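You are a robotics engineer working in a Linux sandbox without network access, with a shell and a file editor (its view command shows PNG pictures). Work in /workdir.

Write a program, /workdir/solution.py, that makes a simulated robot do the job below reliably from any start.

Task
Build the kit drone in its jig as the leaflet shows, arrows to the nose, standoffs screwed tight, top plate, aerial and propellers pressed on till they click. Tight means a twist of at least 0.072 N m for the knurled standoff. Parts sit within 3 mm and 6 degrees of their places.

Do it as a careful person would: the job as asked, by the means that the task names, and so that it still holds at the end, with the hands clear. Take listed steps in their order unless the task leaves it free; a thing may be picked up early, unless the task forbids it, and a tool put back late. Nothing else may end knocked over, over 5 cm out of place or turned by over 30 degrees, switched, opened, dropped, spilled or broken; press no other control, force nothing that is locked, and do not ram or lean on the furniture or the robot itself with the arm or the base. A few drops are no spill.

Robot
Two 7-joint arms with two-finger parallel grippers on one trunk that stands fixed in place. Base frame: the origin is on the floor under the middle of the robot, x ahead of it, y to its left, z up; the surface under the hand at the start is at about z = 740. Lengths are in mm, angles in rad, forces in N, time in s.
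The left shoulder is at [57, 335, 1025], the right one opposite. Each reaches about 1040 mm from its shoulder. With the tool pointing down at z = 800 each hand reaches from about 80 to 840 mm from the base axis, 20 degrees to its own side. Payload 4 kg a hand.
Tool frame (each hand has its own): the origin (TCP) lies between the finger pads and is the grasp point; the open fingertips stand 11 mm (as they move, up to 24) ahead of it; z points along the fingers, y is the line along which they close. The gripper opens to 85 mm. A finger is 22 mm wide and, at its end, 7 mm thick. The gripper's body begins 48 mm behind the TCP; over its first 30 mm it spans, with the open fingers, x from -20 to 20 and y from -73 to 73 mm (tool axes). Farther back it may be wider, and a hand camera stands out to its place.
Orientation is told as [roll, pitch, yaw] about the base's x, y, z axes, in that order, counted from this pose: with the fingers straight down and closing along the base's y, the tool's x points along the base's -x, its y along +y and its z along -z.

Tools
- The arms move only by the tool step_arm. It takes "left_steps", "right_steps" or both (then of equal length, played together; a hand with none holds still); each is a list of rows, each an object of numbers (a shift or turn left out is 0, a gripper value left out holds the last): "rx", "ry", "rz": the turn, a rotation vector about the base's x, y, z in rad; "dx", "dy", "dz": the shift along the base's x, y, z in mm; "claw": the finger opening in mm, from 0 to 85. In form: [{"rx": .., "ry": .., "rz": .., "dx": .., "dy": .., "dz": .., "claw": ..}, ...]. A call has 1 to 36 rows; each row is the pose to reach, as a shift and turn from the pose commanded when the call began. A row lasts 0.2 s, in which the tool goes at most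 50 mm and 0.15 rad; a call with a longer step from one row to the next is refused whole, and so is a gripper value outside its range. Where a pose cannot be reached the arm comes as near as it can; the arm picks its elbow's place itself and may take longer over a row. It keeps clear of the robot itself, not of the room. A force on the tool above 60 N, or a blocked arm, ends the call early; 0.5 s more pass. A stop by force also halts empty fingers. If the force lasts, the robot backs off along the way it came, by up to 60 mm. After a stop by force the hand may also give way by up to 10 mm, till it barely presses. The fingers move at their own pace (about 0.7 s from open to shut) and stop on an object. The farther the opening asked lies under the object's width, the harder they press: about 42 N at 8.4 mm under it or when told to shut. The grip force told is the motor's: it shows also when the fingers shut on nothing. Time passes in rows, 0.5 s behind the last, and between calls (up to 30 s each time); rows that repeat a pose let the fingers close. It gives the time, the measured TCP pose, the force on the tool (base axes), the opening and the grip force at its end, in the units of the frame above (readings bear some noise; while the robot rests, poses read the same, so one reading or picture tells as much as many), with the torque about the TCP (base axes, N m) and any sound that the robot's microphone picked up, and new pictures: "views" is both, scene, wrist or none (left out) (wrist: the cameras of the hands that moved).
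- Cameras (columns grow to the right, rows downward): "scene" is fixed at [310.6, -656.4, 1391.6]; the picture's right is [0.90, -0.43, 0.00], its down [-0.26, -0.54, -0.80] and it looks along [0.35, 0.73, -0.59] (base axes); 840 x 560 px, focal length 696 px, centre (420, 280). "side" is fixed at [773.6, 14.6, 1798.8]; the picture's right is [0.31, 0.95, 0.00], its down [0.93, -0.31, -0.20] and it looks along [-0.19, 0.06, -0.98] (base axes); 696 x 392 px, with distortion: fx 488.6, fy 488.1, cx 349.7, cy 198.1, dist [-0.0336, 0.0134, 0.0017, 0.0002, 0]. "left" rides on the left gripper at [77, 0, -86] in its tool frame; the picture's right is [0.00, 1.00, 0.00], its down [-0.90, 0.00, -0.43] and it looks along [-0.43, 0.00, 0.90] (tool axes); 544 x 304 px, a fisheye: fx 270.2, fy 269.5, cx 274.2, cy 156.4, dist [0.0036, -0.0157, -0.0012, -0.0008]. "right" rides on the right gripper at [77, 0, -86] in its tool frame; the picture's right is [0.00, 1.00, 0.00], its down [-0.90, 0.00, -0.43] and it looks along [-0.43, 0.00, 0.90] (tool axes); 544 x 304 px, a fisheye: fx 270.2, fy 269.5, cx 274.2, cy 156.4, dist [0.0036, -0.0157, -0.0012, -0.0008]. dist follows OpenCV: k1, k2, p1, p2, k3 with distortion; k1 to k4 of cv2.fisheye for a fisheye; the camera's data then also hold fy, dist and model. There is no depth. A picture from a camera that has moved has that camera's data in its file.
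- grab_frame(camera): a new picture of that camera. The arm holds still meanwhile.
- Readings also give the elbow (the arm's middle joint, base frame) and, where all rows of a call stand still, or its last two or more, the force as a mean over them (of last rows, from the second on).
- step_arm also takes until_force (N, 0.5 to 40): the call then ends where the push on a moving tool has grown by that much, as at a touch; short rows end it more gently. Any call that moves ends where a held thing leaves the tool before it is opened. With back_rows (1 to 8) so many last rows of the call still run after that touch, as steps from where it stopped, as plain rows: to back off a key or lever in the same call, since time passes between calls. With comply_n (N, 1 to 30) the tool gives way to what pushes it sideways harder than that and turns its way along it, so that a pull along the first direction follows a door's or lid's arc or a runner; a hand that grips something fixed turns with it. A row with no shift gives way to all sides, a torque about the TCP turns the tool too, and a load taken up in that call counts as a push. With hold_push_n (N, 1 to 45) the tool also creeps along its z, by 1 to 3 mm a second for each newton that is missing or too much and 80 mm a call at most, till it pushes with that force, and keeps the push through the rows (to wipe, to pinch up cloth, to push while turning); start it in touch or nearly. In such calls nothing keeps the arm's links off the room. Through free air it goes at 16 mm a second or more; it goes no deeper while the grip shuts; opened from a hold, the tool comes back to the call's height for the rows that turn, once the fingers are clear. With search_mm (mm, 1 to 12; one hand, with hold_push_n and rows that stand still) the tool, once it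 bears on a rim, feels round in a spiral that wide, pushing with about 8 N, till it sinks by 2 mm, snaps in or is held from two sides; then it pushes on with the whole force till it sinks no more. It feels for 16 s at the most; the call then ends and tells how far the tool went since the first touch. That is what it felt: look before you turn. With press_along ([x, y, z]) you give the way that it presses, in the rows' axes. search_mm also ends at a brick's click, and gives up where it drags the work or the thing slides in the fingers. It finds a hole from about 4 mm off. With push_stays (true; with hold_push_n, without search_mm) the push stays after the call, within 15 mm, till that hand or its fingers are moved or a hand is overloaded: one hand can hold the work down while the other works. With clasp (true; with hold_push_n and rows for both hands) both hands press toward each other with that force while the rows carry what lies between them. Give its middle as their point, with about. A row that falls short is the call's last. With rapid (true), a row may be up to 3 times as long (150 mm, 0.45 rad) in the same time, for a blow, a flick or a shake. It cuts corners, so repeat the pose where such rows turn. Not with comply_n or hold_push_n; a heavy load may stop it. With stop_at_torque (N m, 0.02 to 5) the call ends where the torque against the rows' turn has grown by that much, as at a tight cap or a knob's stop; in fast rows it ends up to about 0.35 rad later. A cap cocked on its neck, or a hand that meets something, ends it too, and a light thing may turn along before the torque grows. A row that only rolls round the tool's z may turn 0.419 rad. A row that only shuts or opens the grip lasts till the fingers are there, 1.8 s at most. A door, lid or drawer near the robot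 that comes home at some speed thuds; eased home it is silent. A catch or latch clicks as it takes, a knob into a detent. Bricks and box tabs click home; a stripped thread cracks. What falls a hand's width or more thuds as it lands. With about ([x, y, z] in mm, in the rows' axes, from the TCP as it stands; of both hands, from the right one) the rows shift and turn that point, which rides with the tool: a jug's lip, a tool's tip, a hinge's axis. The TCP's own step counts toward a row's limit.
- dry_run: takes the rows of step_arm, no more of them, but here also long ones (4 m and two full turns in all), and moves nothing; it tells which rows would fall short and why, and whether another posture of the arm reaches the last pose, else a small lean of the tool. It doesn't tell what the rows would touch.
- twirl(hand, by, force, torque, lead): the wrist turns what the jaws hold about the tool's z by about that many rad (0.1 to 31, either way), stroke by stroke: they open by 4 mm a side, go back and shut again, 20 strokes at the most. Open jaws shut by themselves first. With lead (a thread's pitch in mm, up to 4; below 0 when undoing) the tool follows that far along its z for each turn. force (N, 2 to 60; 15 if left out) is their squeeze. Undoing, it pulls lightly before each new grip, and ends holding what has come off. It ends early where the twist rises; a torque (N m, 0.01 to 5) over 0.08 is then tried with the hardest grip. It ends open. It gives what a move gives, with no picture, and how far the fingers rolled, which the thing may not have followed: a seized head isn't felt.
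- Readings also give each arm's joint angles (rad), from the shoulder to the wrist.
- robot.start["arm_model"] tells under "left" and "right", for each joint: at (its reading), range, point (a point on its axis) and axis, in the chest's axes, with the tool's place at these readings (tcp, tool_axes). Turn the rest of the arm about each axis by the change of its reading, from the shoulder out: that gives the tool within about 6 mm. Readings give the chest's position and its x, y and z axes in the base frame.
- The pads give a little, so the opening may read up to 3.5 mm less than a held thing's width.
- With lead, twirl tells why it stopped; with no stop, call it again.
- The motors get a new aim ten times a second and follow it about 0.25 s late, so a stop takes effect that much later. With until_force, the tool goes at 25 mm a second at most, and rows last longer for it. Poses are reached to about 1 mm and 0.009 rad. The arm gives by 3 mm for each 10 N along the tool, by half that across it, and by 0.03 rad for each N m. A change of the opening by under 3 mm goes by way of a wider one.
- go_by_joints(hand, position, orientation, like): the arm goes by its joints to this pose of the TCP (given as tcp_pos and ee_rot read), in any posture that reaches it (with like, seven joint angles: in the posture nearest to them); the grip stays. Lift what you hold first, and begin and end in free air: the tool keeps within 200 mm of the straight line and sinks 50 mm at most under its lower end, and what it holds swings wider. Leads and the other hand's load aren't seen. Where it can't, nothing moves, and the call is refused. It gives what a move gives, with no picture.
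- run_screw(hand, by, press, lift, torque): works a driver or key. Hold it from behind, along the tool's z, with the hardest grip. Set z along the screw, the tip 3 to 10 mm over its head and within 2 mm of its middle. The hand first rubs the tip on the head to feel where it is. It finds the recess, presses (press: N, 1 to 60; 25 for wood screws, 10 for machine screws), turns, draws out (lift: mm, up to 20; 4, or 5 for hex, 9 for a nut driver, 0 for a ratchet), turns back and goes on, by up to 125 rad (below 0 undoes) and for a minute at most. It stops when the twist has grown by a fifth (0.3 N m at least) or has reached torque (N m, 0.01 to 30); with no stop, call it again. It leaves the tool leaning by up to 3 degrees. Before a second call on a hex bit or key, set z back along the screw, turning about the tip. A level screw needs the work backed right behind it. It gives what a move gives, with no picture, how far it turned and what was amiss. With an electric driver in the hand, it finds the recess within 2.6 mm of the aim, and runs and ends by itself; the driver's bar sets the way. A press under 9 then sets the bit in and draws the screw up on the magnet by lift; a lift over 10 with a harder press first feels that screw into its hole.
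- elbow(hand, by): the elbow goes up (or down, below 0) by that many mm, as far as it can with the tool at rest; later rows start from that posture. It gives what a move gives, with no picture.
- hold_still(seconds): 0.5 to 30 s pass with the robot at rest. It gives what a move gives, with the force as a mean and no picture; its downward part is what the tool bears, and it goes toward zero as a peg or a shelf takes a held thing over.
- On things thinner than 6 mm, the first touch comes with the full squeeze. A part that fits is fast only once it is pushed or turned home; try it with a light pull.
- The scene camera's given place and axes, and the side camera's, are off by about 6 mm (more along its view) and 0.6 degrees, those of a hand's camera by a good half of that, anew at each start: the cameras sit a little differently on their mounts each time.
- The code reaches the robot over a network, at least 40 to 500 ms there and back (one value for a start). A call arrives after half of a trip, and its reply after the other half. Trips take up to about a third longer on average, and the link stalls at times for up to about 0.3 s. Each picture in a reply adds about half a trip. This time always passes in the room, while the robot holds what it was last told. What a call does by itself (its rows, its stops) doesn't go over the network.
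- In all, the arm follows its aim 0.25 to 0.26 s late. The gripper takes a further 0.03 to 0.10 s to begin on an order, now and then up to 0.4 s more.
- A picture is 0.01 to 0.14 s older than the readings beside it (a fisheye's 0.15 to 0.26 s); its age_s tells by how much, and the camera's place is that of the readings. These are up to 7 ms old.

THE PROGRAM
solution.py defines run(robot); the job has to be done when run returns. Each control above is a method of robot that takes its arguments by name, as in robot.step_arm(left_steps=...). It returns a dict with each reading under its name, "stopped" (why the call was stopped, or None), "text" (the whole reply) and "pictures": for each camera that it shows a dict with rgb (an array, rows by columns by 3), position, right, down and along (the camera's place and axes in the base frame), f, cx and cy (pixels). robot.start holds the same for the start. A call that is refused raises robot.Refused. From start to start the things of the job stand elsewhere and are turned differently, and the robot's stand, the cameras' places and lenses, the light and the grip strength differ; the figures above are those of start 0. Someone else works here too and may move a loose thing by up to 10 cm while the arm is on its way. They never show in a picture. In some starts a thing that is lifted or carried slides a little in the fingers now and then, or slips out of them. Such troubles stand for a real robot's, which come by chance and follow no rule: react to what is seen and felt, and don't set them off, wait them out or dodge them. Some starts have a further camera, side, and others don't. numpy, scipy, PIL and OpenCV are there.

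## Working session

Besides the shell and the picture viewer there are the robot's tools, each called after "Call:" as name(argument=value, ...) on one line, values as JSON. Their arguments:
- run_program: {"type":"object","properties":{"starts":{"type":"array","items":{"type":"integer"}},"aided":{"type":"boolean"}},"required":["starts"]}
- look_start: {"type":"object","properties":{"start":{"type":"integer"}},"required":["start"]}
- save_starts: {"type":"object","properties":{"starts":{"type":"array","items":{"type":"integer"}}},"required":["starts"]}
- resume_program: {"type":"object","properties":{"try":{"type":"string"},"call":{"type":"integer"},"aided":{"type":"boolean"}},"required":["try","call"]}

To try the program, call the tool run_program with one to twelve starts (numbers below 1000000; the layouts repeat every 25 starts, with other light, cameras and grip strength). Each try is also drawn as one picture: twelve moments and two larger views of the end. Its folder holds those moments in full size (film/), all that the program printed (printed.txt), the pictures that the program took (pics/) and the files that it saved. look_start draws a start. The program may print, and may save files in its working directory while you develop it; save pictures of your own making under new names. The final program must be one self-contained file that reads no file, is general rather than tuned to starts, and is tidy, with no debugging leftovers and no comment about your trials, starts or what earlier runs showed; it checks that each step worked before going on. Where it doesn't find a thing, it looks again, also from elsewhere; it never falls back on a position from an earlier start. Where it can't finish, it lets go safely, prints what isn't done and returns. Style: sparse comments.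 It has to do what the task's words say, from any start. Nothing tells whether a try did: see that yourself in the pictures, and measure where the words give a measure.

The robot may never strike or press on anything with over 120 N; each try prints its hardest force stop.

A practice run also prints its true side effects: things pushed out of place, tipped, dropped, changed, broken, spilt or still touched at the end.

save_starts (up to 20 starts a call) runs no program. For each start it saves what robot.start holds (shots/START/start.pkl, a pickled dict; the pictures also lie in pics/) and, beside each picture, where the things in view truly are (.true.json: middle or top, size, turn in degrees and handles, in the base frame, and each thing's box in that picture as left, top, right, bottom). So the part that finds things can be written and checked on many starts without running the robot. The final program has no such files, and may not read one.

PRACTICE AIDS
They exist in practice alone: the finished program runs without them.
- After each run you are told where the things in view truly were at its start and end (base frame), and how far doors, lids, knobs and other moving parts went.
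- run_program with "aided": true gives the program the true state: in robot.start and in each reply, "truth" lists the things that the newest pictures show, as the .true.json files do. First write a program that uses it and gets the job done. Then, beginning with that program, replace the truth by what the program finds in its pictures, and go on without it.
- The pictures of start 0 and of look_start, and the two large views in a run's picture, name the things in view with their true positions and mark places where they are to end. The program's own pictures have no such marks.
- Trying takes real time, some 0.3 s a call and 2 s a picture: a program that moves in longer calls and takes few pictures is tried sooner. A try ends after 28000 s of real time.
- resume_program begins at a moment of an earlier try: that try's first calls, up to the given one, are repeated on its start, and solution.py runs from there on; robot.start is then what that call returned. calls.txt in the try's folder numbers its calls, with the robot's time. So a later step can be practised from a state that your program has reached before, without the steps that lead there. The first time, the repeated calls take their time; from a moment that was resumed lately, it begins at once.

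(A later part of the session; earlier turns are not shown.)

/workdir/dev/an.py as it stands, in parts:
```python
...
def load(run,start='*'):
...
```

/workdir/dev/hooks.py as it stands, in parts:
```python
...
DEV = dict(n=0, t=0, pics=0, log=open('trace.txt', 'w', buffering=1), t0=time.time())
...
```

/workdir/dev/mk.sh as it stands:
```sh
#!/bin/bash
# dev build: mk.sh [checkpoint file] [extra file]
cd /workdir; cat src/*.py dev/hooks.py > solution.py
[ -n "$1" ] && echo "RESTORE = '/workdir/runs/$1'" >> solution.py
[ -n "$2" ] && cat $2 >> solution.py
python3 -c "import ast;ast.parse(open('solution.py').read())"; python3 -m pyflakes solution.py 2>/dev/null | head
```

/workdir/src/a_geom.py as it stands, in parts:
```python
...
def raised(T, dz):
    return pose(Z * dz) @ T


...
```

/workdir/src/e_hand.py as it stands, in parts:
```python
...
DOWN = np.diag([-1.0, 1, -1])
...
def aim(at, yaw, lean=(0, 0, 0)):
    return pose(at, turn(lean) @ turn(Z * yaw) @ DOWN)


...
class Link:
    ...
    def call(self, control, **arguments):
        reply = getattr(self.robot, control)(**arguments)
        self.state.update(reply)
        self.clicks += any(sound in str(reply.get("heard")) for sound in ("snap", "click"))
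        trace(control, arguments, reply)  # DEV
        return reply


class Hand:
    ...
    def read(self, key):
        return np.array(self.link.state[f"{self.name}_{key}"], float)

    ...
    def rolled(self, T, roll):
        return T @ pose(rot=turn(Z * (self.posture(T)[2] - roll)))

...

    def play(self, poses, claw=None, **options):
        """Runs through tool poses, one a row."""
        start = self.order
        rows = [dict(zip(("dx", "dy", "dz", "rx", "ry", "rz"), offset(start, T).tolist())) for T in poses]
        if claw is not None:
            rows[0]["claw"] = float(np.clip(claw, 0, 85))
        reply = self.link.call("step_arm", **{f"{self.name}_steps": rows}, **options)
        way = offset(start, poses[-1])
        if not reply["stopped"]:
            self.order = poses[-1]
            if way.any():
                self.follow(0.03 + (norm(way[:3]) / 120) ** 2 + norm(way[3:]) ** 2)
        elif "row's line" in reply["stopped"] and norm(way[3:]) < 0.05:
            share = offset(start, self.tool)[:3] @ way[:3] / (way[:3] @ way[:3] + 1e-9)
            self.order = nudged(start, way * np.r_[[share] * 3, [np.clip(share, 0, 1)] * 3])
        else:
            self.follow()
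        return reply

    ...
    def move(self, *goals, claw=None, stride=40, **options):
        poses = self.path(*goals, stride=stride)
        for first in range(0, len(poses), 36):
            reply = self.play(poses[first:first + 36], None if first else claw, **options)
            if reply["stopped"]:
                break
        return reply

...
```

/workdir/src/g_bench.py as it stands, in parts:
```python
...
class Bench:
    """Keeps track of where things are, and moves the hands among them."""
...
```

```bash
cd /workdir; cat > tmp/q2.py <<'E'
import re,glob,sys,numpy as np,pickle
np.set_printoptions(suppress=True,precision=2,linewidth=170)
fs=sorted(glob.glob('shots/*/start.pkl'))
s=pickle.load(open(fs[0],'rb'))
for h in ('left','right'):
    m=s['arm_model'][h]
    for k,v in m.items(): print(k,np.array(v).round(2).tolist())
print([k for k in s])
for f in fs:
    s=pickle.load(open(f,'rb'))
    print(f[6:-10],np.array(s['left_joint angles']),np.array(s['right_joint angles']),np.array(s['chest position']))
E
python3 tmp/q2.py | cut -c1-400; grep -E 'q=' runs/021_start107/trace.txt | head -32 | sed -E 's/ F=.* q=/ q=/; s/ n=.* p=/ p=/' | cut -c1-200
```

```text
at [-0.5, 0.66, -0.99, 1.4, 0.55, 1.37, 2.65]
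range [[-3.05, 3.05], [-2.2, 2.2], [-3.05, 3.05], [0.03, 2.53], [-3.05, 3.05], [-2.04, 2.04], [-3.05, 3.05]]
point [[60.0, 330.0, -128.4], [57.4, 334.7, 0.0], [166.9, 402.2, 166.6], [277.4, 458.9, 336.5], [455.2, 356.9, 298.3], [546.6, 307.5, 277.3], [546.5, 307.4, 109.8]]
axis [[0.0, 0.0, -1.0], [-0.48, 0.88, 0.0], [0.53, 0.29, 0.79], [0.31, 0.8, -0.51], [0.86, -0.46, -0.2], [0.47, 0.88, 0.0], [0.0, 0.0, -1.0]]
1 t=2.7 step_arm right p=[300.0, -469.0, 961.4] r=[0.003, 0.0, -0.295] q=[0.901, 0.215, 1.674, 2.15, -0.253, 1.03, -2.529] 
2 t=4.5 step_arm left p=[360.8, 121.8, 906.4] r=[0.0, -0.002, 0.002] q=[0.077, 0.405, -0.698, 1.965, 0.337, 0.887, 2.19] 
5 t=13.9 step_arm left p=[359.8, 318.4, 904.0] r=[0.004, 0.0, -1.259] q=[0.37, 0.19, 0.387, 2.189, -0.101, 0.777, -1.799] 
6 t=16.4 step_arm left p=[359.8, 369.7, 904.7] r=[-0.007, 0.0, 0.005] q=[0.414, 0.215, 0.658, 2.185, -0.194, 0.796, -2.779] 
9 t=19.7 step_arm left p=[560.8, 419.9, 906.2] r=[0.003, 0.0, 0.0] q=[0.19, 0.648, 0.616, 1.515, -0.398, 1.107, -2.634] 
12 t=22.9 step_arm left p=[742.3, 418.2, 901.1] r=[0.016, -0.093, 0.0] q=[0.058, 1.007, 0.581, 0.773, -0.503, 1.368, -2.801] 
24 t=37.1 step_arm left p=[300.7, 468.6, 960.0] r=[0.0, 0.005, 0.867] q=[0.747, 0.59, 1.88, 2.149, -0.59, 1.257, -2.613] 
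25 t=45.7 step_arm right p=[345.0, -209.0, 917.6] r=[-0.002, 0.0, -1.644] q=[2.463, -0.724, 1.527, 2.15, 0.798, 1.175, 0.169] 
26 t=48.9 step_arm right p=[360.6, -119.1, 904.3] r=[0.0, 0.005, 0.0] q=[2.843, -1.089, 1.396, 2.004, 1.058, 1.517, 1.408] 
29 t=58.3 step_arm right p=[359.0, -320.6, 905.3] r=[0.0, -0.004, 1.255] q=[2.457, -0.23, 2.389, 2.197, 0.218, 0.785, -2.098] 
30 t=61.1 step_arm right p=[360.7, -370.4, 905.4] r=[0.002, 0.004, -0.003] q=[2.573, -0.204, 2.726, 2.175, 0.115, 0.785, -3.067] 
33 t=64.4 step_arm right p=[561.1, -422.6, 903.2] r=[-0.002, -0.002, 0.0] q=[2.752, -0.613, 2.882, 1.51, 0.173, 1.04, -3.054] 
36 t=67.6 step_arm right p=[744.3, -416.4, 904.7] r=[-0.018, -0.094, 0.0] q=[2.911, -0.984, 2.927, 0.749, 0.19, 1.326, -3.063] 
42 t=72.7 step_arm right p=[747.0, -335.3, 905.4] r=[0.009, -0.103, 0.054] q=[3.054, -0.965, 3.039, 0.777, 0.068, 1.302, -3.068] right hand out of reach, approached as far as the arm can: row 1 (row 1
45 t=82.1 step_arm right p=[602.3, -194.3, 904.2] r=[0.022, 0.003, -1.349] q=[2.772, -1.112, 1.712, 1.354, 1.105, 1.522, 0.848] 
46 t=84.8 step_arm right p=[560.5, -150.0, 906.5] r=[-0.003, -0.002, 0.0] q=[2.838, -1.196, 1.539, 1.433, 1.204, 1.655, 1.993] 
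49 t=91.5 step_arm right p=[538.1, -130.4, 877.3] r=[0.335, 0.379, -1.956] q=[2.646, -0.997, 1.705, 2.084, 1.62, 0.99, -0.583] 
52 t=98.0 step_arm right p=[600.8, -59.6, 826.7] r=[-0.023, 0.002, 2.042] q=[3.061, -1.372, 1.587, 1.237, 1.393, 1.604, -2.26] right hand out of reach, approached as far as the arm can: row 21 (row 21
55 t=106.5 step_arm right p=[589.5, -110.4, 850.8] r=[0.38, -0.34, -0.458] q=[2.723, -1.333, 1.529, 1.932, 1.796, 1.306, 1.164] 
58 t=112.8 step_arm right p=[590.2, -89.3, 824.9] r=[-0.002, -0.002, -2.724] q=[2.995, -1.36, 1.599, 1.309, 1.358, 1.599, -0.745] 
61 t=119.8 step_arm right p=[554.8, -88.6, 894.0] r=[-0.367, -0.293, 1.377] q=[3.06, -0.571, 2.449, 1.916, 0.935, 0.438, -3.061] right hand out of reach, approached as far as the arm can: row 21 (row 
64 t=128.2 step_arm right p=[622.8, -99.7, 824.0] r=[-0.002, -0.002, -1.105] q=[3.018, -1.283, 1.773, 1.185, 1.229, 1.501, 1.019] 
67 t=134.9 step_arm right p=[524.8, -101.9, 877.0] r=[-0.345, 0.368, 2.782] q=[2.801, -0.763, 1.986, 2.086, 1.532, 0.707, -2.068] 
70 t=140.2 step_arm right p=[300.4, -468.2, 960.3] r=[0.002, 0.0, 1.705] q=[1.372, -0.644, 1.323, 2.15, 0.66, 1.253, -1.784] 
71 t=148.9 step_arm left p=[481.7, 141.0, 917.7] r=[0.005, 0.328, 2.512] q=[0.684, 0.335, 0.422, 2.002, -0.468, 0.565, 0.689] 
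72 t=153.4 step_arm left p=[576.9, -34.6, 896.3] r=[-0.34, -0.379, 0.131] q=[0.51, 0.621, -0.148, 1.651, 0.202, 0.375, 2.299] 
75 t=157.6 step_arm left p=[627.2, -61.1, 823.6] r=[-0.003, 0.004, 0.873] q=[0.613, 1.134, 0.045, 0.66, -0.047, 1.346, 1.686] 
78 t=161.9 step_arm left p=[571.7, -26.9, 834.0] r=[-0.382, 0.334, 1.62] q=[0.653, 0.702, 0.084, 1.738, -0.34, 0.211, 1.171] 
81 t=166.1 step_arm left p=[591.6, -64.2, 824.1] r=[0.002, -0.004, 2.493] q=[0.806, 1.073, 0.487, 0.859, -0.443, 1.295, 0.222] 
84 t=170.4 step_arm left p=[532.3, -41.5, 877.8] r=[0.372, 0.349, -2.922] q=[1.005, 0.62, 0.492, 1.801, -0.81, 0.361, -0.115] 
87 t=174.7 step_arm left p=[596.6, -101.1, 823.4] r=[0.0, 0.004, -2.173] q=[0.892, 1.197, 0.813, 0.677, -0.747, 1.452, -1.384] 
90 t=178.8 step_arm left p=[555.9, -59.5, 895.7] r=[0.344, -0.372, -1.422] q=[1.227, 0.763, 0.927, 1.682, -1.117, 0.67, -1.573] Traceback (most recent call last):
  File "/workdir/tmp/q2.py", line 7, in <module>
    for k,v in m.items(): print(k,np.array(v).round(2).tolist())
                                  ~~~~~~~~~~~~~~~~~^^^
numpy._core._exceptions._UFuncOutputCastingError: Cannot cast ufunc 'multiply' output from dtype('float64') to dtype('bool') with casting rule 'same_kind'
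```

```bash
cd /workdir; cat > tmp/x22.py <<'E'

def run(robot):
    b = Bench(robot); L, R = b.hands
    def say(h, what, r=None):
        print(what, 't', b.link.state['t'], h.read('tcp_pos'), h.read('ee_rot'), 'q', h.read('joint angles'), 'el', h.read('elbow'), (r or {}).get('stopped'))
    def joints(h, T, like):
        try:
            r = b.link.call('go_by_joints', hand=h.name, position=T[:3, 3].tolist(), orientation=Rotation.from_matrix(T[:3, :3] @ DOWN).as_euler('xyz').tolist(), like=like)
            h.order = T; say(h, 'joints', r); print(DEV['last'][-150:])
        except robot.Refused as e: print('refused', e)
    L.move(aim((420, 560, 1000), L.read('ee_rot')[2])); say(L, 'parked')
    h = R
    T = h.rolled(aim((560, -100, 950), 0), 0.5)
    h.move(T); say(h, 'start')
    say(h, 'elbow', b.link.call('elbow', hand='right', by=200)); print(DEV['last'][-200:])
    for r in (2, 4, 5.8): h.move(h.rolled(T, r)); say(h, f'roll {r}')
    say(h, 'elbow', b.link.call('elbow', hand='right', by=200)); print(DEV['last'][-200:])
    h.play([h.order]); say(h, 'still')
    for r in (4, 2, .5): h.move(h.rolled(T, r)); say(h, f'roll {r}')
    joints(h, h.order, [0.43, .7, 0, 1.3, 0, 1.1, -(np.pi - .5)])
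    h.play([h.order]); say(h, 'still')
    joints(h, h.rolled(T, 5.8), [0.43, .7, 0, 1.3, 0, 1.1, -(np.pi - 5.8)])
    joints(h, h.rolled(T, 3), [0.43, .7, 0, 1.3, 0, 1.1, 0])
    h.move(raised(h.order, 100)); say(h, 'up')
    joints(h, h.order, [0.43, .7, 0, 1.3, 2.9, -1.1, 2.9])
    joints(h, h.order, [0.43, .7, 0, 1.3, 0, 1.1, 0])
    joints(h, h.order, [-2.7, -.7, 2.9, 1.3, 0, 1.1, 0])
    joints(h, h.order, [0.43, .7, 0, 1.3, 0, 1.1, 0])
    P = h.rolled(aim((300, -470, 1000), 0), 3)
    joints(h, P, [2.7, -.7, 2, 2.1, 0, 1.1, 0])
    joints(h, h.rolled(aim((420, -560, 1000), 0), 3), [-.56, .4, 0, 1.7, 0, 1.1, 0])
E
bash dev/mk.sh "" tmp/x22.py; python3 - <<'E'
import pickle,glob,json,numpy as np
np.set_printoptions(suppress=True,precision=2,linewidth=170)
fs=sorted(glob.glob('/workdir/shots/*/start.pkl'))
for f in fs:
    s=pickle.load(open(f,'rb'))
    print(f[15:-10],np.array(s['left_joint angles']),np.array(s['right_joint angles']),np.array(s['left_tcp_pos']).round(),np.array(s['right_tcp_pos']).round())
print(list(s['arm_model']['left']))
E
```

```text
0 [-0.5   0.66 -0.99  1.4   0.55  1.37  2.65] [-0.02  0.6  -0.7   1.35  0.38  1.32  2.45] [546. 308. 993.] [ 525. -140.  991.]
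1 [ 0.14  0.38 -0.57  1.36  0.2   1.46  2.44] [-0.47  0.52 -1.12  1.41  0.47  1.49  2.5 ] [ 447.  109. 1074.] [ 488. -239. 1060.]
10 [ 0.29  0.39 -0.37  1.4   0.14  1.38  2.47] [-0.89  0.56 -1.54  1.52  0.56  1.59  2.52] [ 450.   93. 1047.] [ 440. -318. 1086.]
11 [-0.53  0.5  -1.05  1.59  0.44  1.32  2.56] [-0.16  0.56 -0.8   1.45  0.41  1.3   2.48] [ 476.  263. 1011.] [ 513. -181.  993.]
12 [-0.18  0.53 -0.83  1.37  0.39  1.4   2.5 ] [-0.54  0.69 -1.05  1.44  0.6   1.36  2.6 ] [ 510.  186. 1029.] [ 545. -310.  979.]
13 [ 0.15  0.6  -0.56  1.2   0.31  1.42  2.47] [-0.85  0.67 -1.57  1.62  0.67  1.53  2.39] [ 533.  103. 1020.] [ 446. -310. 1040.]
14 [-0.17  0.43 -0.62  1.5   0.25  1.29  2.67] [-0.33  0.5  -0.94  1.4   0.4   1.44  2.53] [ 495.  224. 1014.] [ 498. -218. 1049.]
15 [ 0.41  0.64 -0.28  0.85  0.16  1.67  2.52] [ 0.51  0.35  1.03  1.47 -0.3   1.49 -2.62] [ 541.   48. 1085.] [ 470. -415. 1082.]
16 [-0.01  0.59 -0.69  1.35  0.37  1.33  2.46] [-0.84  0.6  -1.33  1.6   0.59  1.41  2.59] [525. 141. 995.] [ 470. -342. 1020.]
17 [ 0.13  0.6  -0.57  1.22  0.31  1.41  2.47] [-0.86  0.62 -1.56  1.57  0.62  1.56  2.45] [ 532.  110. 1016.] [ 444. -313. 1063.]
18 [-0.08  0.59 -0.74  1.42  0.4   1.28  2.45] [-0.53  0.69 -1.07  1.4   0.6   1.4   2.6 ] [519. 160. 979.] [ 546. -308.  994.]
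19 [-0.68  0.47 -1.19  1.55  0.44  1.43  2.6 ] [-0.12  0.58 -0.78  1.43  0.42  1.3   2.45] [ 461.  288. 1051.] [ 517. -168.  987.]
2 [-0.57  0.74 -1.19  1.4   0.69  1.45  2.54] [-0.46  0.56 -1.13  1.46  0.51  1.44  2.46] [546. 309. 996.] [ 491. -234. 1037.]
20 [-0.22  0.53 -0.82  1.46  0.39  1.32  2.51] [-0.53  0.69 -1.06  1.42  0.6   1.37  2.6 ] [ 506.  199. 1004.] [ 546. -308.  985.]
21 [-0.18  0.54 -0.83  1.39  0.39  1.39  2.5 ] [-0.58  0.65 -1.35  1.52  0.63  1.48  2.36] [ 511.  186. 1024.] [ 482. -252. 1029.]
22 [-0.57  0.49 -1.2   1.4   0.46  1.55  2.55] [-0.2   0.3  -0.81  1.52  0.22  1.41  2.52] [ 476.  263. 1086.] [ 425. -175. 1070.]
23 [-0.45  0.38 -1.16  1.55  0.35  1.44  2.4 ] [-0.16  0.32 -0.79  1.52  0.23  1.4   2.5 ] [ 419.  190. 1069.] [ 428. -168. 1063.]
24 [-0.12  0.35 -0.43  1.53  0.15  1.3   2.81] [-0.04  0.55 -0.68  1.35  0.35  1.36  2.5 ] [ 483.  249. 1029.] [ 520. -157. 1013.]
3 [ 0.59  0.7  -0.02  0.76  0.01  1.68  2.54] [ 0.48  0.36  0.95  1.48 -0.29  1.46 -2.67] [ 544.    1. 1069.] [ 481. -402. 1069.]
4 [-0.36  0.32 -1.    1.54  0.27  1.43  2.48] [-0.62  0.58 -1.34  1.47  0.57  1.53  2.44] [ 420.  188. 1073.] [ 476. -262. 1060.]
5 [ 0.07  0.54 -0.52  1.33  0.26  1.34  2.55] [-0.23  0.53 -0.88  1.37  0.41  1.43  2.5 ] [ 524.  145. 1008.] [ 508. -194. 1038.]
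6 [ 2.42 -0.75  1.44  1.48  0.75  1.73  2.27] [ 0.14  0.37 -0.54  1.4   0.19  1.43  2.46] [ 472.  268. 1083.] [ 445. -114. 1065.]
7 [ 0.37  0.48 -0.36  1.45  0.17  1.24  2.4 ] [ 0.69  0.66  1.3   1.6  -0.64  1.38 -2.46] [456.  60. 990.] [ 512. -362.  982.]
8 [ 0.03  0.62 -0.67  1.34  0.38  1.31  2.44] [ 0.55  0.6   0.97  1.39 -0.49  1.4  -2.73] [528. 127. 983.] [ 556. -330. 1005.]
9 [-0.33  0.38 -0.68  1.6   0.25  1.25  2.75] [-0.37  0.56 -0.97  1.55  0.47  1.28  2.48] [ 475.  265. 1012.] [ 494. -225.  989.]
['at', 'range', 'point', 'axis', 'slides', 'tcp', 'tool_axes']
```

Call:
run_program(starts=[107], aided=true)

```text
start 107: the program ran to its end; ended at 114 s after 23 calls; force stops 0; side effects: none; picture: runs/022_start107/film.png
truly, at the start (base frame, mm): bottom plate middle [772.0, 10.0, 751.0], turned 1.0 degrees; motor arm middle [629.0, 275.0, 756.0], turned 36.0 degrees; motor arm middle [752.0, 247.0, 756.0], turned 168.0 degrees; motor arm middle [652.0, 75.0, 756.0], turned 23.0 degrees; motor arm middle [472.0, 149.0, 756.0], turned -67.0 degrees; motor board middle [696.0, 166.0, 744.0], turned -102.0 degrees; flight controller middle [555.0, 177.0, 744.0], turned 175.0 degrees; flight camera middle [865.0, 217.0, 749.0], turned 90.0 degrees; knurled standoff middle [499.0, -417.0, 756.0], turned -95.0 degrees; knurled standoff middle [749.0, -486.0, 756.0], turned 152.0 degrees; knurled standoff middle [511.0, -212.0, 756.0], turned 153.0 degrees; knurled standoff middle [364.0, -230.0, 756.0], turned -174.0 degrees; top plate middle [773.0, -167.0, 756.0], turned 5.0 degrees; plug-in aerial middle [771.0, -315.0, 784.0], turned -90.0 degrees; push-on propeller middle [565.0, -320.0, 761.0], turned -90.0 degrees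; push-on propeller middle [527.0, -320.0, 761.0], turned -90.0 degrees
truly, at the end (base frame, mm): bottom plate middle [772.0, 10.0, 751.0], turned 1.0 degrees; motor arm middle [629.0, 275.0, 756.0], turned 36.0 degrees; motor arm middle [752.0, 247.0, 756.0], turned 168.0 degrees; motor arm middle [652.0, 75.0, 756.0], turned 23.0 degrees; motor arm middle [472.0, 149.0, 756.0], turned -67.0 degrees; motor board middle [696.0, 166.0, 744.0], turned -102.0 degrees; flight controller middle [555.0, 177.0, 744.0], turned 175.0 degrees; flight camera middle [865.0, 217.0, 749.0], turned 90.0 degrees; knurled standoff middle [499.0, -417.0, 756.0], turned -95.0 degrees; knurled standoff middle [749.0, -486.0, 756.0], turned 152.0 degrees; knurled standoff middle [511.0, -212.0, 756.0], turned 153.0 degrees; knurled standoff middle [364.0, -230.0, 756.0], turned -174.0 degrees; top plate middle [773.0, -167.0, 756.0], turned 5.0 degrees; plug-in aerial middle [771.0, -315.0, 784.0], turned -90.0 degrees; push-on propeller middle [565.0, -320.0, 761.0], turned -90.0 degrees; push-on propeller middle [527.0, -320.0, 761.0], turned -90.0 degrees
 el [ 260.8 -136.8 1341.9] None
roll 0.5 t 37.9 [559.7 -99.9 950.3] [0.   0.   0.94] q [ 0.93  0.81  1.03  1.28 -0.68  1.42 -2.15] el [ 248.8  -86.8 1315.2] None
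joints t 41.3 [560.  -99.5 950.8] [ 0.   -0.    0.94] q [ 0.45  0.64  0.04  1.25 -0.02  1.24 -2.62] el [ 287.7 -227.  1362.3] None
.43, 0.7, 0, 1.3, 0, 1.1, -2.641592653589793]} p=[560.0, -99.5, 950.8] r=[0.002, -0.002, 0.939] F=[0.2, -0.5, 0.3] M=[0.01, -0.02, 0.01] o=85.2 g=0.0 
still t 42.2 [559.9 -99.6 950.2] [ 0.   -0.    0.94] q [ 0.45  0.64  0.04  1.26 -0.02  1.24 -2.61] el [ 287.7 -227.  1362.3] None
joints t 58.2 [ 560.  -100.3  950. ] [ 0.    0.   -0.05] q [ 0.39  0.65 -0.07  1.26  0.04  1.24  2.63] el [ 292.5 -237.9 1360.4] None
.43, 0.7, 0, 1.3, 0, 1.1, 2.6584073464102067]} p=[560.0, -100.3, 950.0] r=[0.002, 0.0, -0.054] F=[0.3, -0.7, 0.2] M=[-0.03, 0.02, -0.01] o=85.2 g=0.0 
joints t 67.1 [559.9 -99.7 950.3] [-0.    0.   -2.85] q [ 0.43  0.64  0.01  1.26 -0.01  1.24 -0.13] el [ 290.4 -229.9 1359.4] None
3564], 'like': [0.43, 0.7, 0, 1.3, 0, 1.1, 0]} p=[559.9, -99.7, 950.3] r=[-0.003, 0.0, -2.848] F=[-0.3, -0.1, 0.1] M=[-0.02, -0.02, 0.0] o=85.2 g=0.2 
up t 68.4 [ 560.7  -98.8 1050.4] [-0.    0.   -2.85] q [ 0.43  0.6   0.01  1.01 -0.01  1.53 -0.13] el [ 279.1 -234.  1369.1] None
joints t 88.6 [ 559.8  -98.9 1050.3] [-0.    0.01 -2.85] q [ 0.5   0.59  0.14  1.03  3.06 -1.52  3.05] el [ 267.6 -222.6 1374.9] None
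ike': [0.43, 0.7, 0, 1.3, 2.9, -1.1, 2.9]} p=[559.8, -98.9, 1050.3] r=[-0.002, 0.007, -2.852] F=[0.8, -0.5, 0.0] M=[-0.02, -0.01, -0.03] o=85.2 g=0.1 
refused it found no way there; nothing moved
refused it found no way there; nothing moved
joints t 99.4 [ 560.2  -99.3 1050. ] [-0.    0.01 -2.85] q [ 0.43  0.59  0.    1.02 -0.    1.52 -0.13] el [ 278.  -237.9 1374.8] None
23], 'like': [0.43, 0.7, 0, 1.3, 0, 1.1, 0]} p=[560.2, -99.3, 1050.0] r=[-0.003, 0.005, -2.847] F=[0.0, -0.6, -0.2] M=[0.02, 0.0, -0.03] o=85.2 g=0.1 
joints t 106.8 [ 299.9 -469.9 1000.1] [0.   0.   2.47] q [ 1.8   0.05  2.44  2.05 -0.04  1.13 -0.02] el [  71.3 -302.8 1444.8] None
480304867], 'like': [2.7, -0.7, 2, 2.1, 0, 1.1, 0]} p=[299.9, -469.9, 1000.1] r=[0.0, 0.002, 2.47] F=[0.1, 0.4, 0.2] M=[0.03, 0.02, 0.0] o=85.2 g=0.2 
joints t 114.0 [ 419.4 -559.6  999.7] [ 0.   -0.    2.43] q [-0.52  0.33  0.08  1.62 -0.02  1.2  -0.12] el [ 176.8 -400.6 1422.4] None
637], 'like': [-0.56, 0.4, 0, 1.7, 0, 1.1, 0]} p=[419.4, -559.6, 999.7] r=[0.002, -0.003, 2.431] F=[0.2, 0.8, 0.1] M=[0.02, 0.02, -0.01] o=85.2 g=0.1
```

```bash
cd /workdir; head -n 13 runs/022_start107/printed.txt | cut -c1-260; grep -E 'q=' runs/021_start106/trace.txt | grep left | sed -E 's/ F=.* q=/ q=/; s/ n=.* p=/ p=/' | cut -c1-170 | awk 'NR<4 || NR%25==0'; grep -c "out of reach" runs/021_start*/trace.txt
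```

```text
parked t 10.4 [ 420.5  561.  1000.9] [ 0. -0. -0.] q [-0.03  0.38  0.77  1.63 -0.28  1.24 -2.29] el [ 218.9  343.1 1413.2] None
start t 12.9 [ 560.2 -101.1  949.3] [-0.01  0.    0.93] q [ 0.87  0.75  0.85  1.28 -0.55  1.35 -2.24] el [ 253.4 -114.6 1330.1] None
elbow t 14.7 [ 560.4 -101.2  949.7] [-0.   -0.    0.93] q [ 0.65  0.66  0.42  1.27 -0.26  1.26 -2.44] el [ 269.5 -175.8 1356.6] None
14.7 elbow right n=0 {'by': 200} p=[560.4, -101.2, 949.7] r=[-0.002, -0.002, 0.93] F=[0.1, -0.5, 0.3] M=[0.01, -0.02, 0.0] o=85.2 g=0.2 right hand out of reach, approached as far as the arm can: row 1
roll 2 t 17.6 [559.8 -99.1 950.3] [0.01 0.   2.44] q [ 0.46  0.65  0.06  1.25 -0.04  1.25 -1.11] el [ 289.1 -221.7 1360.5] None
roll 4 t 21.4 [559.9 -99.7 950.5] [ 0.   -0.   -1.85] q [ 0.22  0.68 -0.41  1.24  0.27  1.26  0.67] el [ 319.7 -275.8 1352.7] None
roll 5.8 t 24.7 [559.7 -99.9 949.8] [ 0.   -0.   -0.05] q [ 0.02  0.79 -0.85  1.24  0.58  1.35  2.26] el [ 354.9 -331.6 1324.8] None
elbow t 26.9 [559.8 -99.7 949.7] [-0.   -0.   -0.05] q [ 0.31  0.66 -0.22  1.25  0.14  1.24  2.56] el [ 305.6 -256.8 1361. ] None
.9 elbow right n=0 {'by': 200} p=[559.8, -99.7, 949.7] r=[-0.002, -0.004, -0.05] F=[-0.1, -0.4, -0.3] M=[0.02, 0.01, 0.01] o=85.2 g=0.1 right hand out of reach, approached as far as the arm can: row 1
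still t 27.8 [559.9 -99.9 949.8] [-0.   -0.   -0.05] q [ 0.31  0.66 -0.22  1.25  0.15  1.24  2.56] el [ 305.6 -256.8 1361. ] None
roll 4 t 31.1 [560.  -99.6 950.5] [-0.01 -0.   -1.85] q [ 0.54  0.65  0.2   1.25 -0.13  1.26  0.95] el [ 281.  -205.  1359.3] None
roll 2 t 35.0 [ 560.5 -100.2  949.6] [0.   0.   2.43] q [ 0.79  0.71  0.7   1.27 -0.45  1.31 -0.82] el [ 260.8 -136.8 1341.9] None
roll 0.5 t 37.9 [559.7 -99.9 950.3] [0.   0.   0.94] q [ 0.93  0.81  1.03  1.28 -0.68  1.42 -2.15] el [ 248.8  -86.8 1315.2] None
2 t=5.0 step_arm left p=[359.6, 121.4, 905.8] r=[0.002, -0.001, 0.002] q=[-0.152, 0.557, -1.087, 1.96, 0.597, 0.99, 1.918] 
5 t=15.1 step_arm left p=[360.4, 318.8, 903.8] r=[-0.004, -0.002, -1.264] q=[0.122, 0.192, 0.108, 2.175, -0.033, 0.778, -1.873] 
6 t=17.8 step_arm left p=[359.8, 370.5, 905.3] r=[0.0, 0.0, 0.007] q=[0.183, 0.194, 0.375, 2.176, -0.099, 0.785, -2.894] 
136 t=307.8 step_arm left p=[409.1, 217.3, 764.5] r=[-0.003, 0.002, -1.555] q=[0.757, 0.703, 0.632, 2.136, -0.801, 0.557, -1.114] 
236 t=487.0 step_arm left p=[618.9, 122.5, 848.7] r=[-0.002, -0.002, 2.548] q=[0.45, 0.853, 0.195, 1.199, -0.162, 1.105, 0.346] 
292 t=644.4 step_arm left p=[299.3, 469.6, 958.4] r=[0.009, 0.0, -2.848] q=[0.087, 0.031, 0.656, 2.143, -0.035, 0.976, 0.295] 
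391 t=942.2 step_arm left p=[595.3, 51.8, 796.9] r=[0.0, -0.01, -1.927] q=[0.627, 0.944, 0.318, 1.213, -0.311, 1.03, -1.487] stopped in row 5 (left hand): the torque grew
536 t=1283.7 step_arm left p=[594.9, 89.1, 797.4] r=[0.012, 0.0, -0.925] q=[0.951, 1.173, 1.206, 1.319, -1.079, 1.335, -1.979] 
625 t=1451.7 step_arm left p=[378.9, 323.9, 764.4] r=[0.0, 0.004, -2.445] q=[0.265, 0.597, 0.333, 2.29, -0.59, 0.333, -0.119] 
715 t=1616.7 step_arm left p=[553.2, 70.2, 868.6] r=[-0.001, 0.002, 2.812] q=[0.559, 0.744, 0.134, 1.353, -0.101, 1.052, -0.079] 
runs/021_start102/trace.txt:0
runs/021_start106/trace.txt:0
runs/021_start107/trace.txt:16
runs/021_start108/trace.txt:0
runs/021_start110/trace.txt:11
runs/021_start111/trace.txt:0
runs/021_start112/trace.txt:0
runs/021_start113/trace.txt:1
runs/021_start114/trace.txt:0
runs/021_start116/trace.txt:15
runs/021_start117/trace.txt:22
runs/021_start118/trace.txt:0
```

```bash
cd /workdir; for k in 108 112; do echo "== $k"; grep '^#' runs/021_start$k/trace.txt | grep -v stock | awk '/CHECKPOINT 5/{exit} {print}' | cut -c1-150 | awk '/peck/{n++; if(n>3 && n%4) next} !/peck/{n=0} {print}'; done
```

```text
== 108
# jig [610.85 -80.36 750.35] yaw=-180.0 tilt=0.0 0.812547915981197
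# CHECKPOINT 0 call 97 t 192.1
# plan bottom plate left 0.90 0.54 w=14
# spot bottom plate True 0.78 [780.97   7.87 739.93] yaw=-89.9 tilt=0.1 [ 0.19  0.16 -0.38]
# plan bottom plate left 0.67 0.54 w=14
# hover bottom plate 0.68 [-0.13  0.11 -0.07 -0.05  0.03 -0.02]
# inhand bottom plate 0.65 [-0.24  0.18  0.03  0.01  0.27 -0.07] 111
# inhand bottom plate 0.64 [-0.18  0.19  0.07 -0.04  0.37  0.04] 116
# peck bottom plate [0 0] [0.48 0.38 0.07] [0.3 0.2 0.6] None
# inspect bottom plate 0.79 [ 0.62 -0.11 -0.04  0.01 -0.02  0.37]
# CHECKPOINT 1 call 127 t 291.9
# plan blue arm left 0.17 0.00 w=12
# spot blue arm True 0.81 [604.89 199.56 740.54] yaw=-78.2 tilt=0.0 [0.37 0.25 0.01]
# plan blue arm left 0.11 0.00 w=12
# hover blue arm 0.69 [-0.1   0.17  0.01 -0.    0.03 -0.01]
# inhand blue arm 0.70 [-0.27 -0.18 -0.    0.01 -0.   -0.5 ] 141
# inhand blue arm 0.68 [-0.44  0.15 -0.01 -0.01  1.14 -0.19] 145
# peck blue arm [0 0] [ 1.73 -0.17  2.69] [-0.7  0.3  6.2] None
# peck blue arm [0 0] [ 1.53 -0.17  2.49] [-2.1  0.5  7.4] None
# peck blue arm [0.35 1.25] [1.03 0.73 5.89] [-0.2  0.7 -0.1] None
# peck blue arm [-1.1  -0.69] [-0.27 -1.87  5.39] [-1.8  2.  10.8] None
# peck blue arm [0.97 0.87] [ 1.33 -0.17  4.49] [-1.2  0.9  8.5] None
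# peck blue arm [-2.36 -0.42] [-1.77 -1.67  4.99] [-0.3  1.8  9.5] None
# SETBACK the blue arm did not go in
# plan blue arm left 0.17 0.01 w=12
# spot blue arm True 0.80 [381.96 164.93 740.35] yaw=-120.2 tilt=0.3 [ 0.48 -0.43 -4.8 ]
# plan blue arm left 0.08 0.00 w=12
# hover blue arm 0.65 [ 0.03  0.08  0.02 -0.04  0.02 -0.19]
# inhand blue arm 0.64 [ 0.34  0.15 -0.   -0.02  0.43  0.19] 204
# inhand blue arm 0.67 [ 0.47  0.29 -0.01  0.04  0.6   0.07] 208
# peck blue arm [0 0] [ 0.26 -0.41  0.58] [ 0.1 -0.6  3.7] None
# inspect blue arm 0.81 [ 0.7  -0.15  0.36  0.01 -0.03 -0.11]
# CHECKPOINT 2 call 220 t 480.8
# plan orange arm right 0.05 0.00 w=12
# spot orange arm True 0.81 [441.46  11.72 740.79] yaw=74.7 tilt=0.0 [-0.36  0.34  0.06]
# plan orange arm right 0.04 0.00 w=12
# hover orange arm 0.05 [-1.91 -0.02 -0.    0.   -0.   -3.66]
# SETBACK the orange arm has moved
# plan orange arm right 0.03 0.00 w=12
# spot orange arm True 0.82 [431.   -38.3  740.39] yaw=70.4 tilt=0.0 [-10.54 -49.97  -0.09]
# plan orange arm right 0.05 0.00 w=12
# hover orange arm 0.72 [-0.27  0.11  0.01  0.05 -0.01 -0.12]
# inhand orange arm 0.68 [ 0.19  0.58 -0.03 -0.01  0.45 -0.29] 244
# inhand orange arm 0.65 [ 0.18  0.56 -0.03  0.06  0.43 -0.25] 248
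# peck orange arm [0 0] [ 0.9  -0.19 -0.13] [-0.6 -0.2  3.1] None
# inspect orange arm 0.75 [ 0.23 -0.56 -0.17 -0.01 -0.01  0.  ]
# CHECKPOINT 3 call 259 t 539.3
# plan orange arm left 0.59 0.36 w=12
# spot orange arm True 0.76 [731.   183.49 740.47] yaw=-58.4 tilt=0.1 [ 0.09  0.06 -0.14]
# plan orange arm left 0.49 0.36 w=12
# hover orange arm 0.69 [-0.12 -0.01 -0.02  0.02  0.02 -0.13]
# inhand orange arm 0.55 [ 0.41 -0.31 -0.02 -0.04  0.2   0.8 ] 273
# inhand orange arm 0.52 [ 0.44 -0.3  -0.02  0.04  0.23  0.85] 277
# peck orange arm [0 0] [0.81 0.12 0.32] [-0.1 -0.6  4.4] None
# inspect orange arm 0.70 [ 0.72  1.02  0.01  0.02 -0.01 -0.62]
# CHECKPOINT 4 call 289 t 596.9
# plan blue arm left 0.75 0.00 w=12
# spot blue arm True 0.80 [552.21 216.58 740.4 ] yaw=-171.8 tilt=0.0 [-0.03  0.18  0.22]
# plan blue arm left 0.63 0.00 w=12
# hover blue arm 0.70 [-0.03  0.09  0.02  0.    0.02  0.1 ]
# inhand blue arm 0.67 [ 0.02  0.25 -0.    0.02 -0.1  -0.01] 303
# inhand blue arm 0.71 [ 0.05  0.33 -0.01 -0.   -0.1   0.07] 307
# peck blue arm [0 0] [-0.08 -0.91 -0.05] [-1.  -0.9  4.5] None
# inspect blue arm 0.83 [ 0.07 -0.54  0.71 -0.03 -0.    0.06]
== 112
# jig [560.57  20.39 749.87] yaw=-180.0 tilt=0.0 0.7836018309140727
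# CHECKPOINT 0 call 96 t 189.9
# plan bottom plate left 0.18 0.00 w=14
# spot bottom plate True 0.71 [717.13 120.04 739.5 ] yaw=-81.0 tilt=0.1 [ 0.41  0.54 -0.34]
# plan bottom plate left 0.07 0.00 w=14
# hover bottom plate 0.35 [-0.09 -0.14 -0.02 -0.01 -0.02 -0.11]
# inhand bottom plate 0.39 [ 0.3   0.09  0.    0.08 -0.02 -0.03] 110
# inhand bottom plate 0.61 [ 0.28  0.12  0.    0.11  0.24 -0.03] 114
# peck bottom plate [0 0] [ 0.91  0.34 -0.11] [-0.8  0.6  0.9] None
# inspect bottom plate 0.71 [ 0.39  0.41 -0.43 -0.04  0.01 -0.14]
# CHECKPOINT 1 call 124 t 265.0
# plan blue arm left 0.11 0.00 w=12
# spot blue arm True 0.73 [372.63  19.9  739.96] yaw=52.1 tilt=0.1 [-0.28 -0.18 -0.43]
# plan blue arm left 0.11 0.00 w=12
# hover blue arm 0.52 [-0.14  0.06  0.02  0.01 -0.01 -0.12]
# inhand blue arm 0.59 [-0.02  0.33 -0.   -0.07 -0.13  0.24] 137
# inhand blue arm 0.63 [-0.04  0.01 -0.01 -0.13 -0.03 -0.24] 141
# peck blue arm [0 0] [ 0.22  1.19 -0.02] [-2.2  0.6  4.6] None
# inspect blue arm 0.75 [-0.1   1.17  0.27  0.01 -0.03  0.01]
# CHECKPOINT 2 call 152 t 305.8
# plan orange arm left 0.10 0.00 w=12
# spot orange arm True 0.75 [401.85 204.   739.77] yaw=-120.0 tilt=0.0 [ 0.02 -0.01 -0.2 ]
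# plan orange arm left 0.07 0.00 w=12
# hover orange arm 0.60 [-0.06  0.17  0.02 -0.01  0.    0.01]
# inhand orange arm 0.59 [ 0.14 -0.13 -0.01  0.13 -0.03 -0.3 ] 165
# inhand orange arm 0.67 [ 0.16  0.22 -0.01  0.11 -0.02  0.11] 169
# peck orange arm [0 0] [-0.24  0.12  0.03] [-0.1  1.2  7.7] None
# inspect orange arm 0.72 [-0.36 -0.9  -0.08 -0.04 -0.   -0.12]
# CHECKPOINT 3 call 180 t 344.6
# plan orange arm left 0.14 0.00 w=12
# spot orange arm True 0.64 [576.38 358.3  739.55] yaw=35.3 tilt=0.0 [-0.09  0.24 -0.49]
# plan orange arm left 0.07 0.00 w=12
# hover orange arm 0.60 [-0.18  0.29  0.03  0.04 -0.02 -0.31]
# inhand orange arm 0.67 [ 0.3   0.04 -0.01  0.01  0.38  0.01] 193
# inhand orange arm 0.59 [ 0.37  0.02 -0.02  0.01  0.35  0.09] 197
# peck orange arm [0 0] [0.88 0.07 0.26] [-0.7 -0.4  3.3] None
# inspect orange arm 0.68 [ 0.5   0.64 -0.08 -0.02 -0.01  0.02]
# CHECKPOINT 4 call 208 t 386.3
# plan blue arm left 0.09 0.00 w=12
# spot blue arm True 0.74 [732.31 283.07 739.68] yaw=-178.1 tilt=0.1 [-0.2   0.08  0.04]
# plan blue arm left 0.07 0.00 w=12
# hover blue arm 0.61 [-0.04 -0.26  0.03  0.01  0.03 -0.12]
# inhand blue arm 0.65 [-0.03  0.03 -0.01 -0.04 -0.3  -0.13] 221
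# inhand blue arm 0.66 [ 0.06  0.19 -0.01  0.   -0.28  0.  ] 225
# peck blue arm [0 0] [ 1.6  -0.98  5.46] [ 0.6 -0.3  0.8] None
# peck blue arm [0 0] [1.5  0.52 4.16] [0.1 0.  0.3] None
# peck blue arm [0.35 1.25] [1.1  0.72 3.86] [-2.2  0.   8.9] None
# peck blue arm [-1.1  -0.69] [ 0.6  -1.88  5.36] [ 0.  -1.1  0.4] None
# peck blue arm [0.97 0.87] [2.3  0.82 4.46] [ 0.2 -0.6  1. ] None
# peck blue arm [-2.36 -0.42] [-2.1   0.22  5.26] [-1.1  0.   0.5] None
# SETBACK the blue arm did not go in
# plan blue arm left 0.10 0.00 w=12
# spot blue arm True 0.74 [360.31 163.35 739.61] yaw=60.6 tilt=0.2 [ 1.75 -1.06 -5.41]
# plan blue arm left 0.01 0.00 w=12
# hover blue arm 0.64 [-0.2  -0.02  0.03  0.04 -0.01 -0.08]
# inhand blue arm 0.63 [ 0.22  0.08 -0.03  0.33  0.46  0.05] 284
# inhand blue arm 0.60 [ 0.49  0.02 -0.03  0.14  0.68  0.09] 288
# peck blue arm [0 0] [ 1.85 -0.11  4.4 ] [ 0.8 -0.2  1.2] None
# peck blue arm [0 0] [ 0.75 -0.01  3.5 ] [-1.1  1.   9.3] None
# peck blue arm [0.35 1.25] [1.35 0.39 4.  ] [-1.9  0.3  9.2] None
# peck blue arm [-1.1  -0.69] [-0.55 -1.21  4.9 ] [-1.6  1.6 10.4] None
# peck blue arm [0.97 0.87] [1.45 0.19 3.8 ] [-2.8  1.7  8.4] None
# peck blue arm [-2.36 -0.42] [-0.95 -0.81  4.7 ] [-0.6  1.5 10.5] None
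# SETBACK the blue arm did not go in
# plan blue arm left 0.30 0.28 w=12
# spot blue arm True 0.74 [359.09 164.2  740.08] yaw=59.8 tilt=0.0 [-0.35 -0.57 -4.2 ]
# plan blue arm left 0.30 0.28 w=12
# hover blue arm 0.64 [ 0.14  0.11  0.03  0.06 -0.03  0.  ]
# inhand blue arm 0.62 [ 0.53 -0.   -0.02  0.15  0.28  0.14] 347
# inhand blue arm 0.64 [ 0.73  0.07 -0.03  0.11  0.39  0.06] 351
# peck blue arm [0 0] [-0.87 -0.61  0.11] [ 1.2 -0.7  3.9] None
# inspect blue arm 0.79 [-1.23  0.61 -0.42  0.01 -0.03 -0.15]
```

```bash
cd /workdir; sh(){ awk -v a=$2 -v b=$3 '$1>=a && $1<=b && $1 ~ /^[0-9]+$/' runs/$1/trace.txt | sed -E "s/step_arm //; s/'until_force': /uf/; s/ claw=None//; s/ q=\[[^]]*\]//; s/stopped in row/ST/; s/\(left hand\)|\(right hand\)//" | cut -c1-${4:-250}; }; sh 021_start112 223 235 330; echo; sh 021_start108 146 151; echo; sh 021_start112 352 354; grep '^#' runs/021_start118/trace.txt | grep -B17 -A12 "SETBACK" | cut -c1-130
```

```text
223 t=409.1 left n=18 {} d=[ -62.37 -202.82   15.21] p=[620.4, 79.2, 806.1] r=[-0.004, -0.002, 0.965] F=[0.1, -0.6, -0.1] M=[-0.03, 0.02, -0.01] o=12.4 g=25.1 
224 t=410.2 hold_still right n=0 {'seconds': 0.5} p=[301.9, -470.5, 961.7] r=[-0.002, 0.002, -2.714] F=[0.2, -0.7, -0.6] M=[-0.01, -0.02, -0.01] o=85.3 g=0.1 
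225 t=410.2 grab_frame left n=0 {} 
226 t=412.0 left n=3 {uf12} d=[ 1.93 -0.89 -9.74] p=[623.3, 77.9, 795.2] r=[0.004, 0.002, 0.965] F=[0.1, 0.0, -0.6] M=[-0.02, -0.02, -0.01] o=12.4 g=25.3 
227 t=416.7 left n=18 {uf12} d=[ -0.47   0.2  -21.11] p=[624.0, 77.3, 783.1] r=[-0.002, 0.009, 0.964] F=[0.6, -0.3, 0.8] M=[0.01, -0.04, 0.02] o=12.9 g=25.4 ST 18 : the force on the tool changed by as much as was asked; the commanded pose now lies on the row's line, as far along as the tool got
228 t=417.6 left n=1 {} d=[-0.19  0.08 13.2 ] p=[623.1, 77.8, 795.5] r=[0.003, -0.003, 0.964] F=[0.2, 0.3, -0.5] M=[0.0, -0.02, -0.02] o=12.9 g=25.7 
229 t=418.4 left n=1 {uf12} d=[-0.28  0.19  0.33] p=[622.9, 78.4, 796.7] r=[0.002, -0.003, 0.964] F=[-0.2, 0.0, -0.2] M=[-0.01, -0.01, -0.01] o=12.9 g=25.5 
230 t=422.9 left n=19 {uf12} d=[ -0.17  -0.04 -21.82] p=[623.9, 78.8, 781.8] r=[0.0, -0.005, 0.962] F=[0.1, 0.0, 0.3] M=[-0.01, -0.02, -0.02] o=12.9 g=26.0 ST 19 : the force on the tool changed by as much as was asked; the commanded pose now lies on the row's line, as far along as the tool got
231 t=423.7 left n=1 {} d=[-0.05 -0.01 14.53] p=[623.6, 78.8, 795.9] r=[0.0, -0.005, 0.962] F=[-0.3, -0.4, -0.8] M=[0.0, 0.04, 0.01] o=12.9 g=25.0 
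232 t=424.6 left n=1 {uf12} d=[-0.04  1.08  0.14] p=[623.6, 79.4, 797.3] r=[0.0, -0.005, 0.962] F=[0.7, -0.2, -0.4] M=[0.03, 0.0, -0.02] o=12.9 g=25.0 
233 t=429.0 left n=19 {uf12} d=[ -0.25   0.04 -21.99] p=[623.5, 79.0, 781.5] r=[-0.003, -0.007, 0.962] F=[-2.2, 0.0, 8.9] M=[0.22, -0.09, 0.01] o=12.9 g=25.3 
234 t=429.8 left n=1 {} d=[ 0.   0.  21.7] p=[621.9, 80.4, 795.8] r=[0.002, 0.002, 0.96] F=[0.1, -0.3, -1.8] M=[-0.02, -0.01, -0.04] o=12.9 g=25.4 
235 t=430.8 left n=1 {uf12} d=[-1.16 -2.23  0.18] p=[621.2, 77.6, 796.5] r=[0.0, 0.0, 0.96] F=[-0.3, 0.0, -0.5] M=[-0.01, -0.03, 0.0] o=12.9 g=25.5 

146 t=327.7 left n=3 {uf12} d=[ 2.52  0.18 -9.28] p=[550.0, -139.3, 797.4] r=[-0.003, 0.004, -2.178] F=[0.4, 0.3, -0.9] M=[0.0, 0.0, -0.01] o=12.3 g=24.6 
147 t=332.1 left n=18 {uf12} d=[ -0.7   -0.02 -21.54] p=[550.4, -139.5, 781.7] r=[-0.002, -0.004, -2.178] F=[-0.7, 0.3, 6.2] M=[-0.17, 0.19, 0.04] o=12.7 g=24.5 
148 t=333.2 left n=1 {} d=[ 0.   0.  21.7] p=[549.2, -140.1, 798.2] r=[-0.002, 0.005, -2.178] F=[0.5, 0.3, -0.5] M=[-0.05, 0.01, 0.01] o=12.7 g=24.0 
149 t=334.2 left n=1 {uf12} d=[-0.22  0.32 -0.21] p=[548.8, -140.4, 798.0] r=[-0.002, 0.005, -2.18] F=[0.3, -0.5, -0.1] M=[0.01, -0.01, 0.02] o=12.7 g=24.3 
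150 t=338.8 left n=19 {uf12} d=[ -0.04   0.37 -21.8 ] p=[550.2, -139.5, 781.5] r=[0.002, -0.006, -2.18] F=[-2.1, 0.5, 7.4] M=[-0.24, 0.17, 0.0] o=12.2 g=24.6 
151 t=339.9 left n=1 {} d=[ 0.   0.  21.7] p=[549.6, -138.1, 797.4] r=[-0.002, 0.005, -2.18] F=[-0.2, 0.3, -1.0] M=[0.01, -0.02, 0.03] o=12.2 g=24.4 

352 t=655.4 left n=3 {uf12} d=[-2.02 -0.08 -8.44] p=[621.8, 80.4, 798.4] r=[0.002, -0.148, -2.182] F=[-0.7, -1.1, 0.1] M=[-0.03, 0.01, -0.03] o=12.4 g=29.7 
353 t=659.8 left n=19 {uf12} d=[  1.12   0.06 -21.6 ] p=[623.1, 79.9, 780.0] r=[0.004, -0.152, -2.182] F=[1.2, -0.7, 3.9] M=[-0.1, 0.06, 0.01] o=12.4 g=29.7 
354 t=660.6 left n=1 {} d=[0.   0.   2.34] p=[622.7, 80.6, 779.9] r=[0.0, -0.15, -2.18] F=[0.1, -0.2, -0.4] M=[-0.02, -0.02, 0.05] o=12.4 g=29.5 
# hover standoff 0.65 [ 0.08 -0.01 -0.    0.   -0.    2.2 ]
# inhand standoff 0.38 [ 0.33  0.12  0.    0.09  0.89 -2.59] 431
# inhand standoff 0.45 [ 2.62  0.63  0.   -0.14  8.98  2.79] 435
# peck standoff [0 0] [-1.01 -0.27  6.67] [-0.7 -0.1 -1.3] None
# peck standoff [0 0] [-0.01  0.33  6.77] [ 0.3 -0.4 -1.3] None
# peck standoff [0.35 1.25] [-0.11  2.23  7.17] [ 0.3  0.8 -0.8] None
# peck standoff [-1.1  -0.69] [-1.91 -0.37  6.87] [-1.   0.  -0.5] None
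# peck standoff [ 1.28 -0.24] [ 1.29 -0.47  7.07] [-0.2 -0.4  1.2] None
# peck standoff [-0.78  1.04] [-0.61  1.13  7.17] [-1.  -0.3  1. ] None
# peck standoff [-0.12 -1.29] [ 0.69 -2.47  6.87] [ 0.5 -0.8 -0.2] None
# peck standoff [0.97 0.87] [1.09 0.73 7.17] [-0.9 -0.8  1.1] None
# peck standoff [-1.77  1.62] [-0.51  1.33  7.17] [ 0.2 -1.   0.1] None
# peck standoff [ 0.21 -2.39] [ 0.69 -2.77  7.17] [ 1.   0.  -1.1] None
# peck standoff [1.46 1.9 ] [0.79 1.33 7.27] [-0.1  1.1  1.5] None
# peck standoff [-2.36 -0.42] [-1.21 -1.17  7.17] [ 0.1 -0.8  0.7] None
# peck standoff [ 2.03 -1.29] [ 2.59 -0.87  7.37] [ 0.  -0.6  0.7] None
# peck standoff [-0.62  2.32] [-0.81  2.43  7.47] [-0.1 -1.   0.3] None
# SETBACK the standoff did not go in
# plan standoff right 0.03 0.01 w=12
# spot standoff True 0.85 [ 436.22 -125.26  747.8 ] yaw=16.0 tilt=0.2 [ 0.61 -0.35 -2.19]
# plan standoff right 0.01 0.00 w=12
# hover standoff 0.70 [-0.16 -0.29  0.    0.    0.01 -1.25]
# inhand standoff 0.53 [-0.19  0.51  0.   -0.14 -0.06 -5.13] 494
# inhand standoff 0.40 [ 1.95  0.85 -0.   -0.37  7.3   2.09] 498
# peck standoff [0 0] [-0.17  1.05  5.94] [ 0.7 -0.4  0.6] None
# screw 0 the twist at the wrist rose to the torque asked for
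# inspect standoff 0.68 [ 0.71 -0.1  -0.    0.   -0.01 -0.  ]
# CHECKPOINT 8 call 513 t 1157.0
# plan standoff right 0.02 0.00 w=12
# spot standoff True 0.79 [ 465.17 -288.9   740.91] yaw=0.8 tilt=0.0 [-0.26 -0.29  0.45]
```

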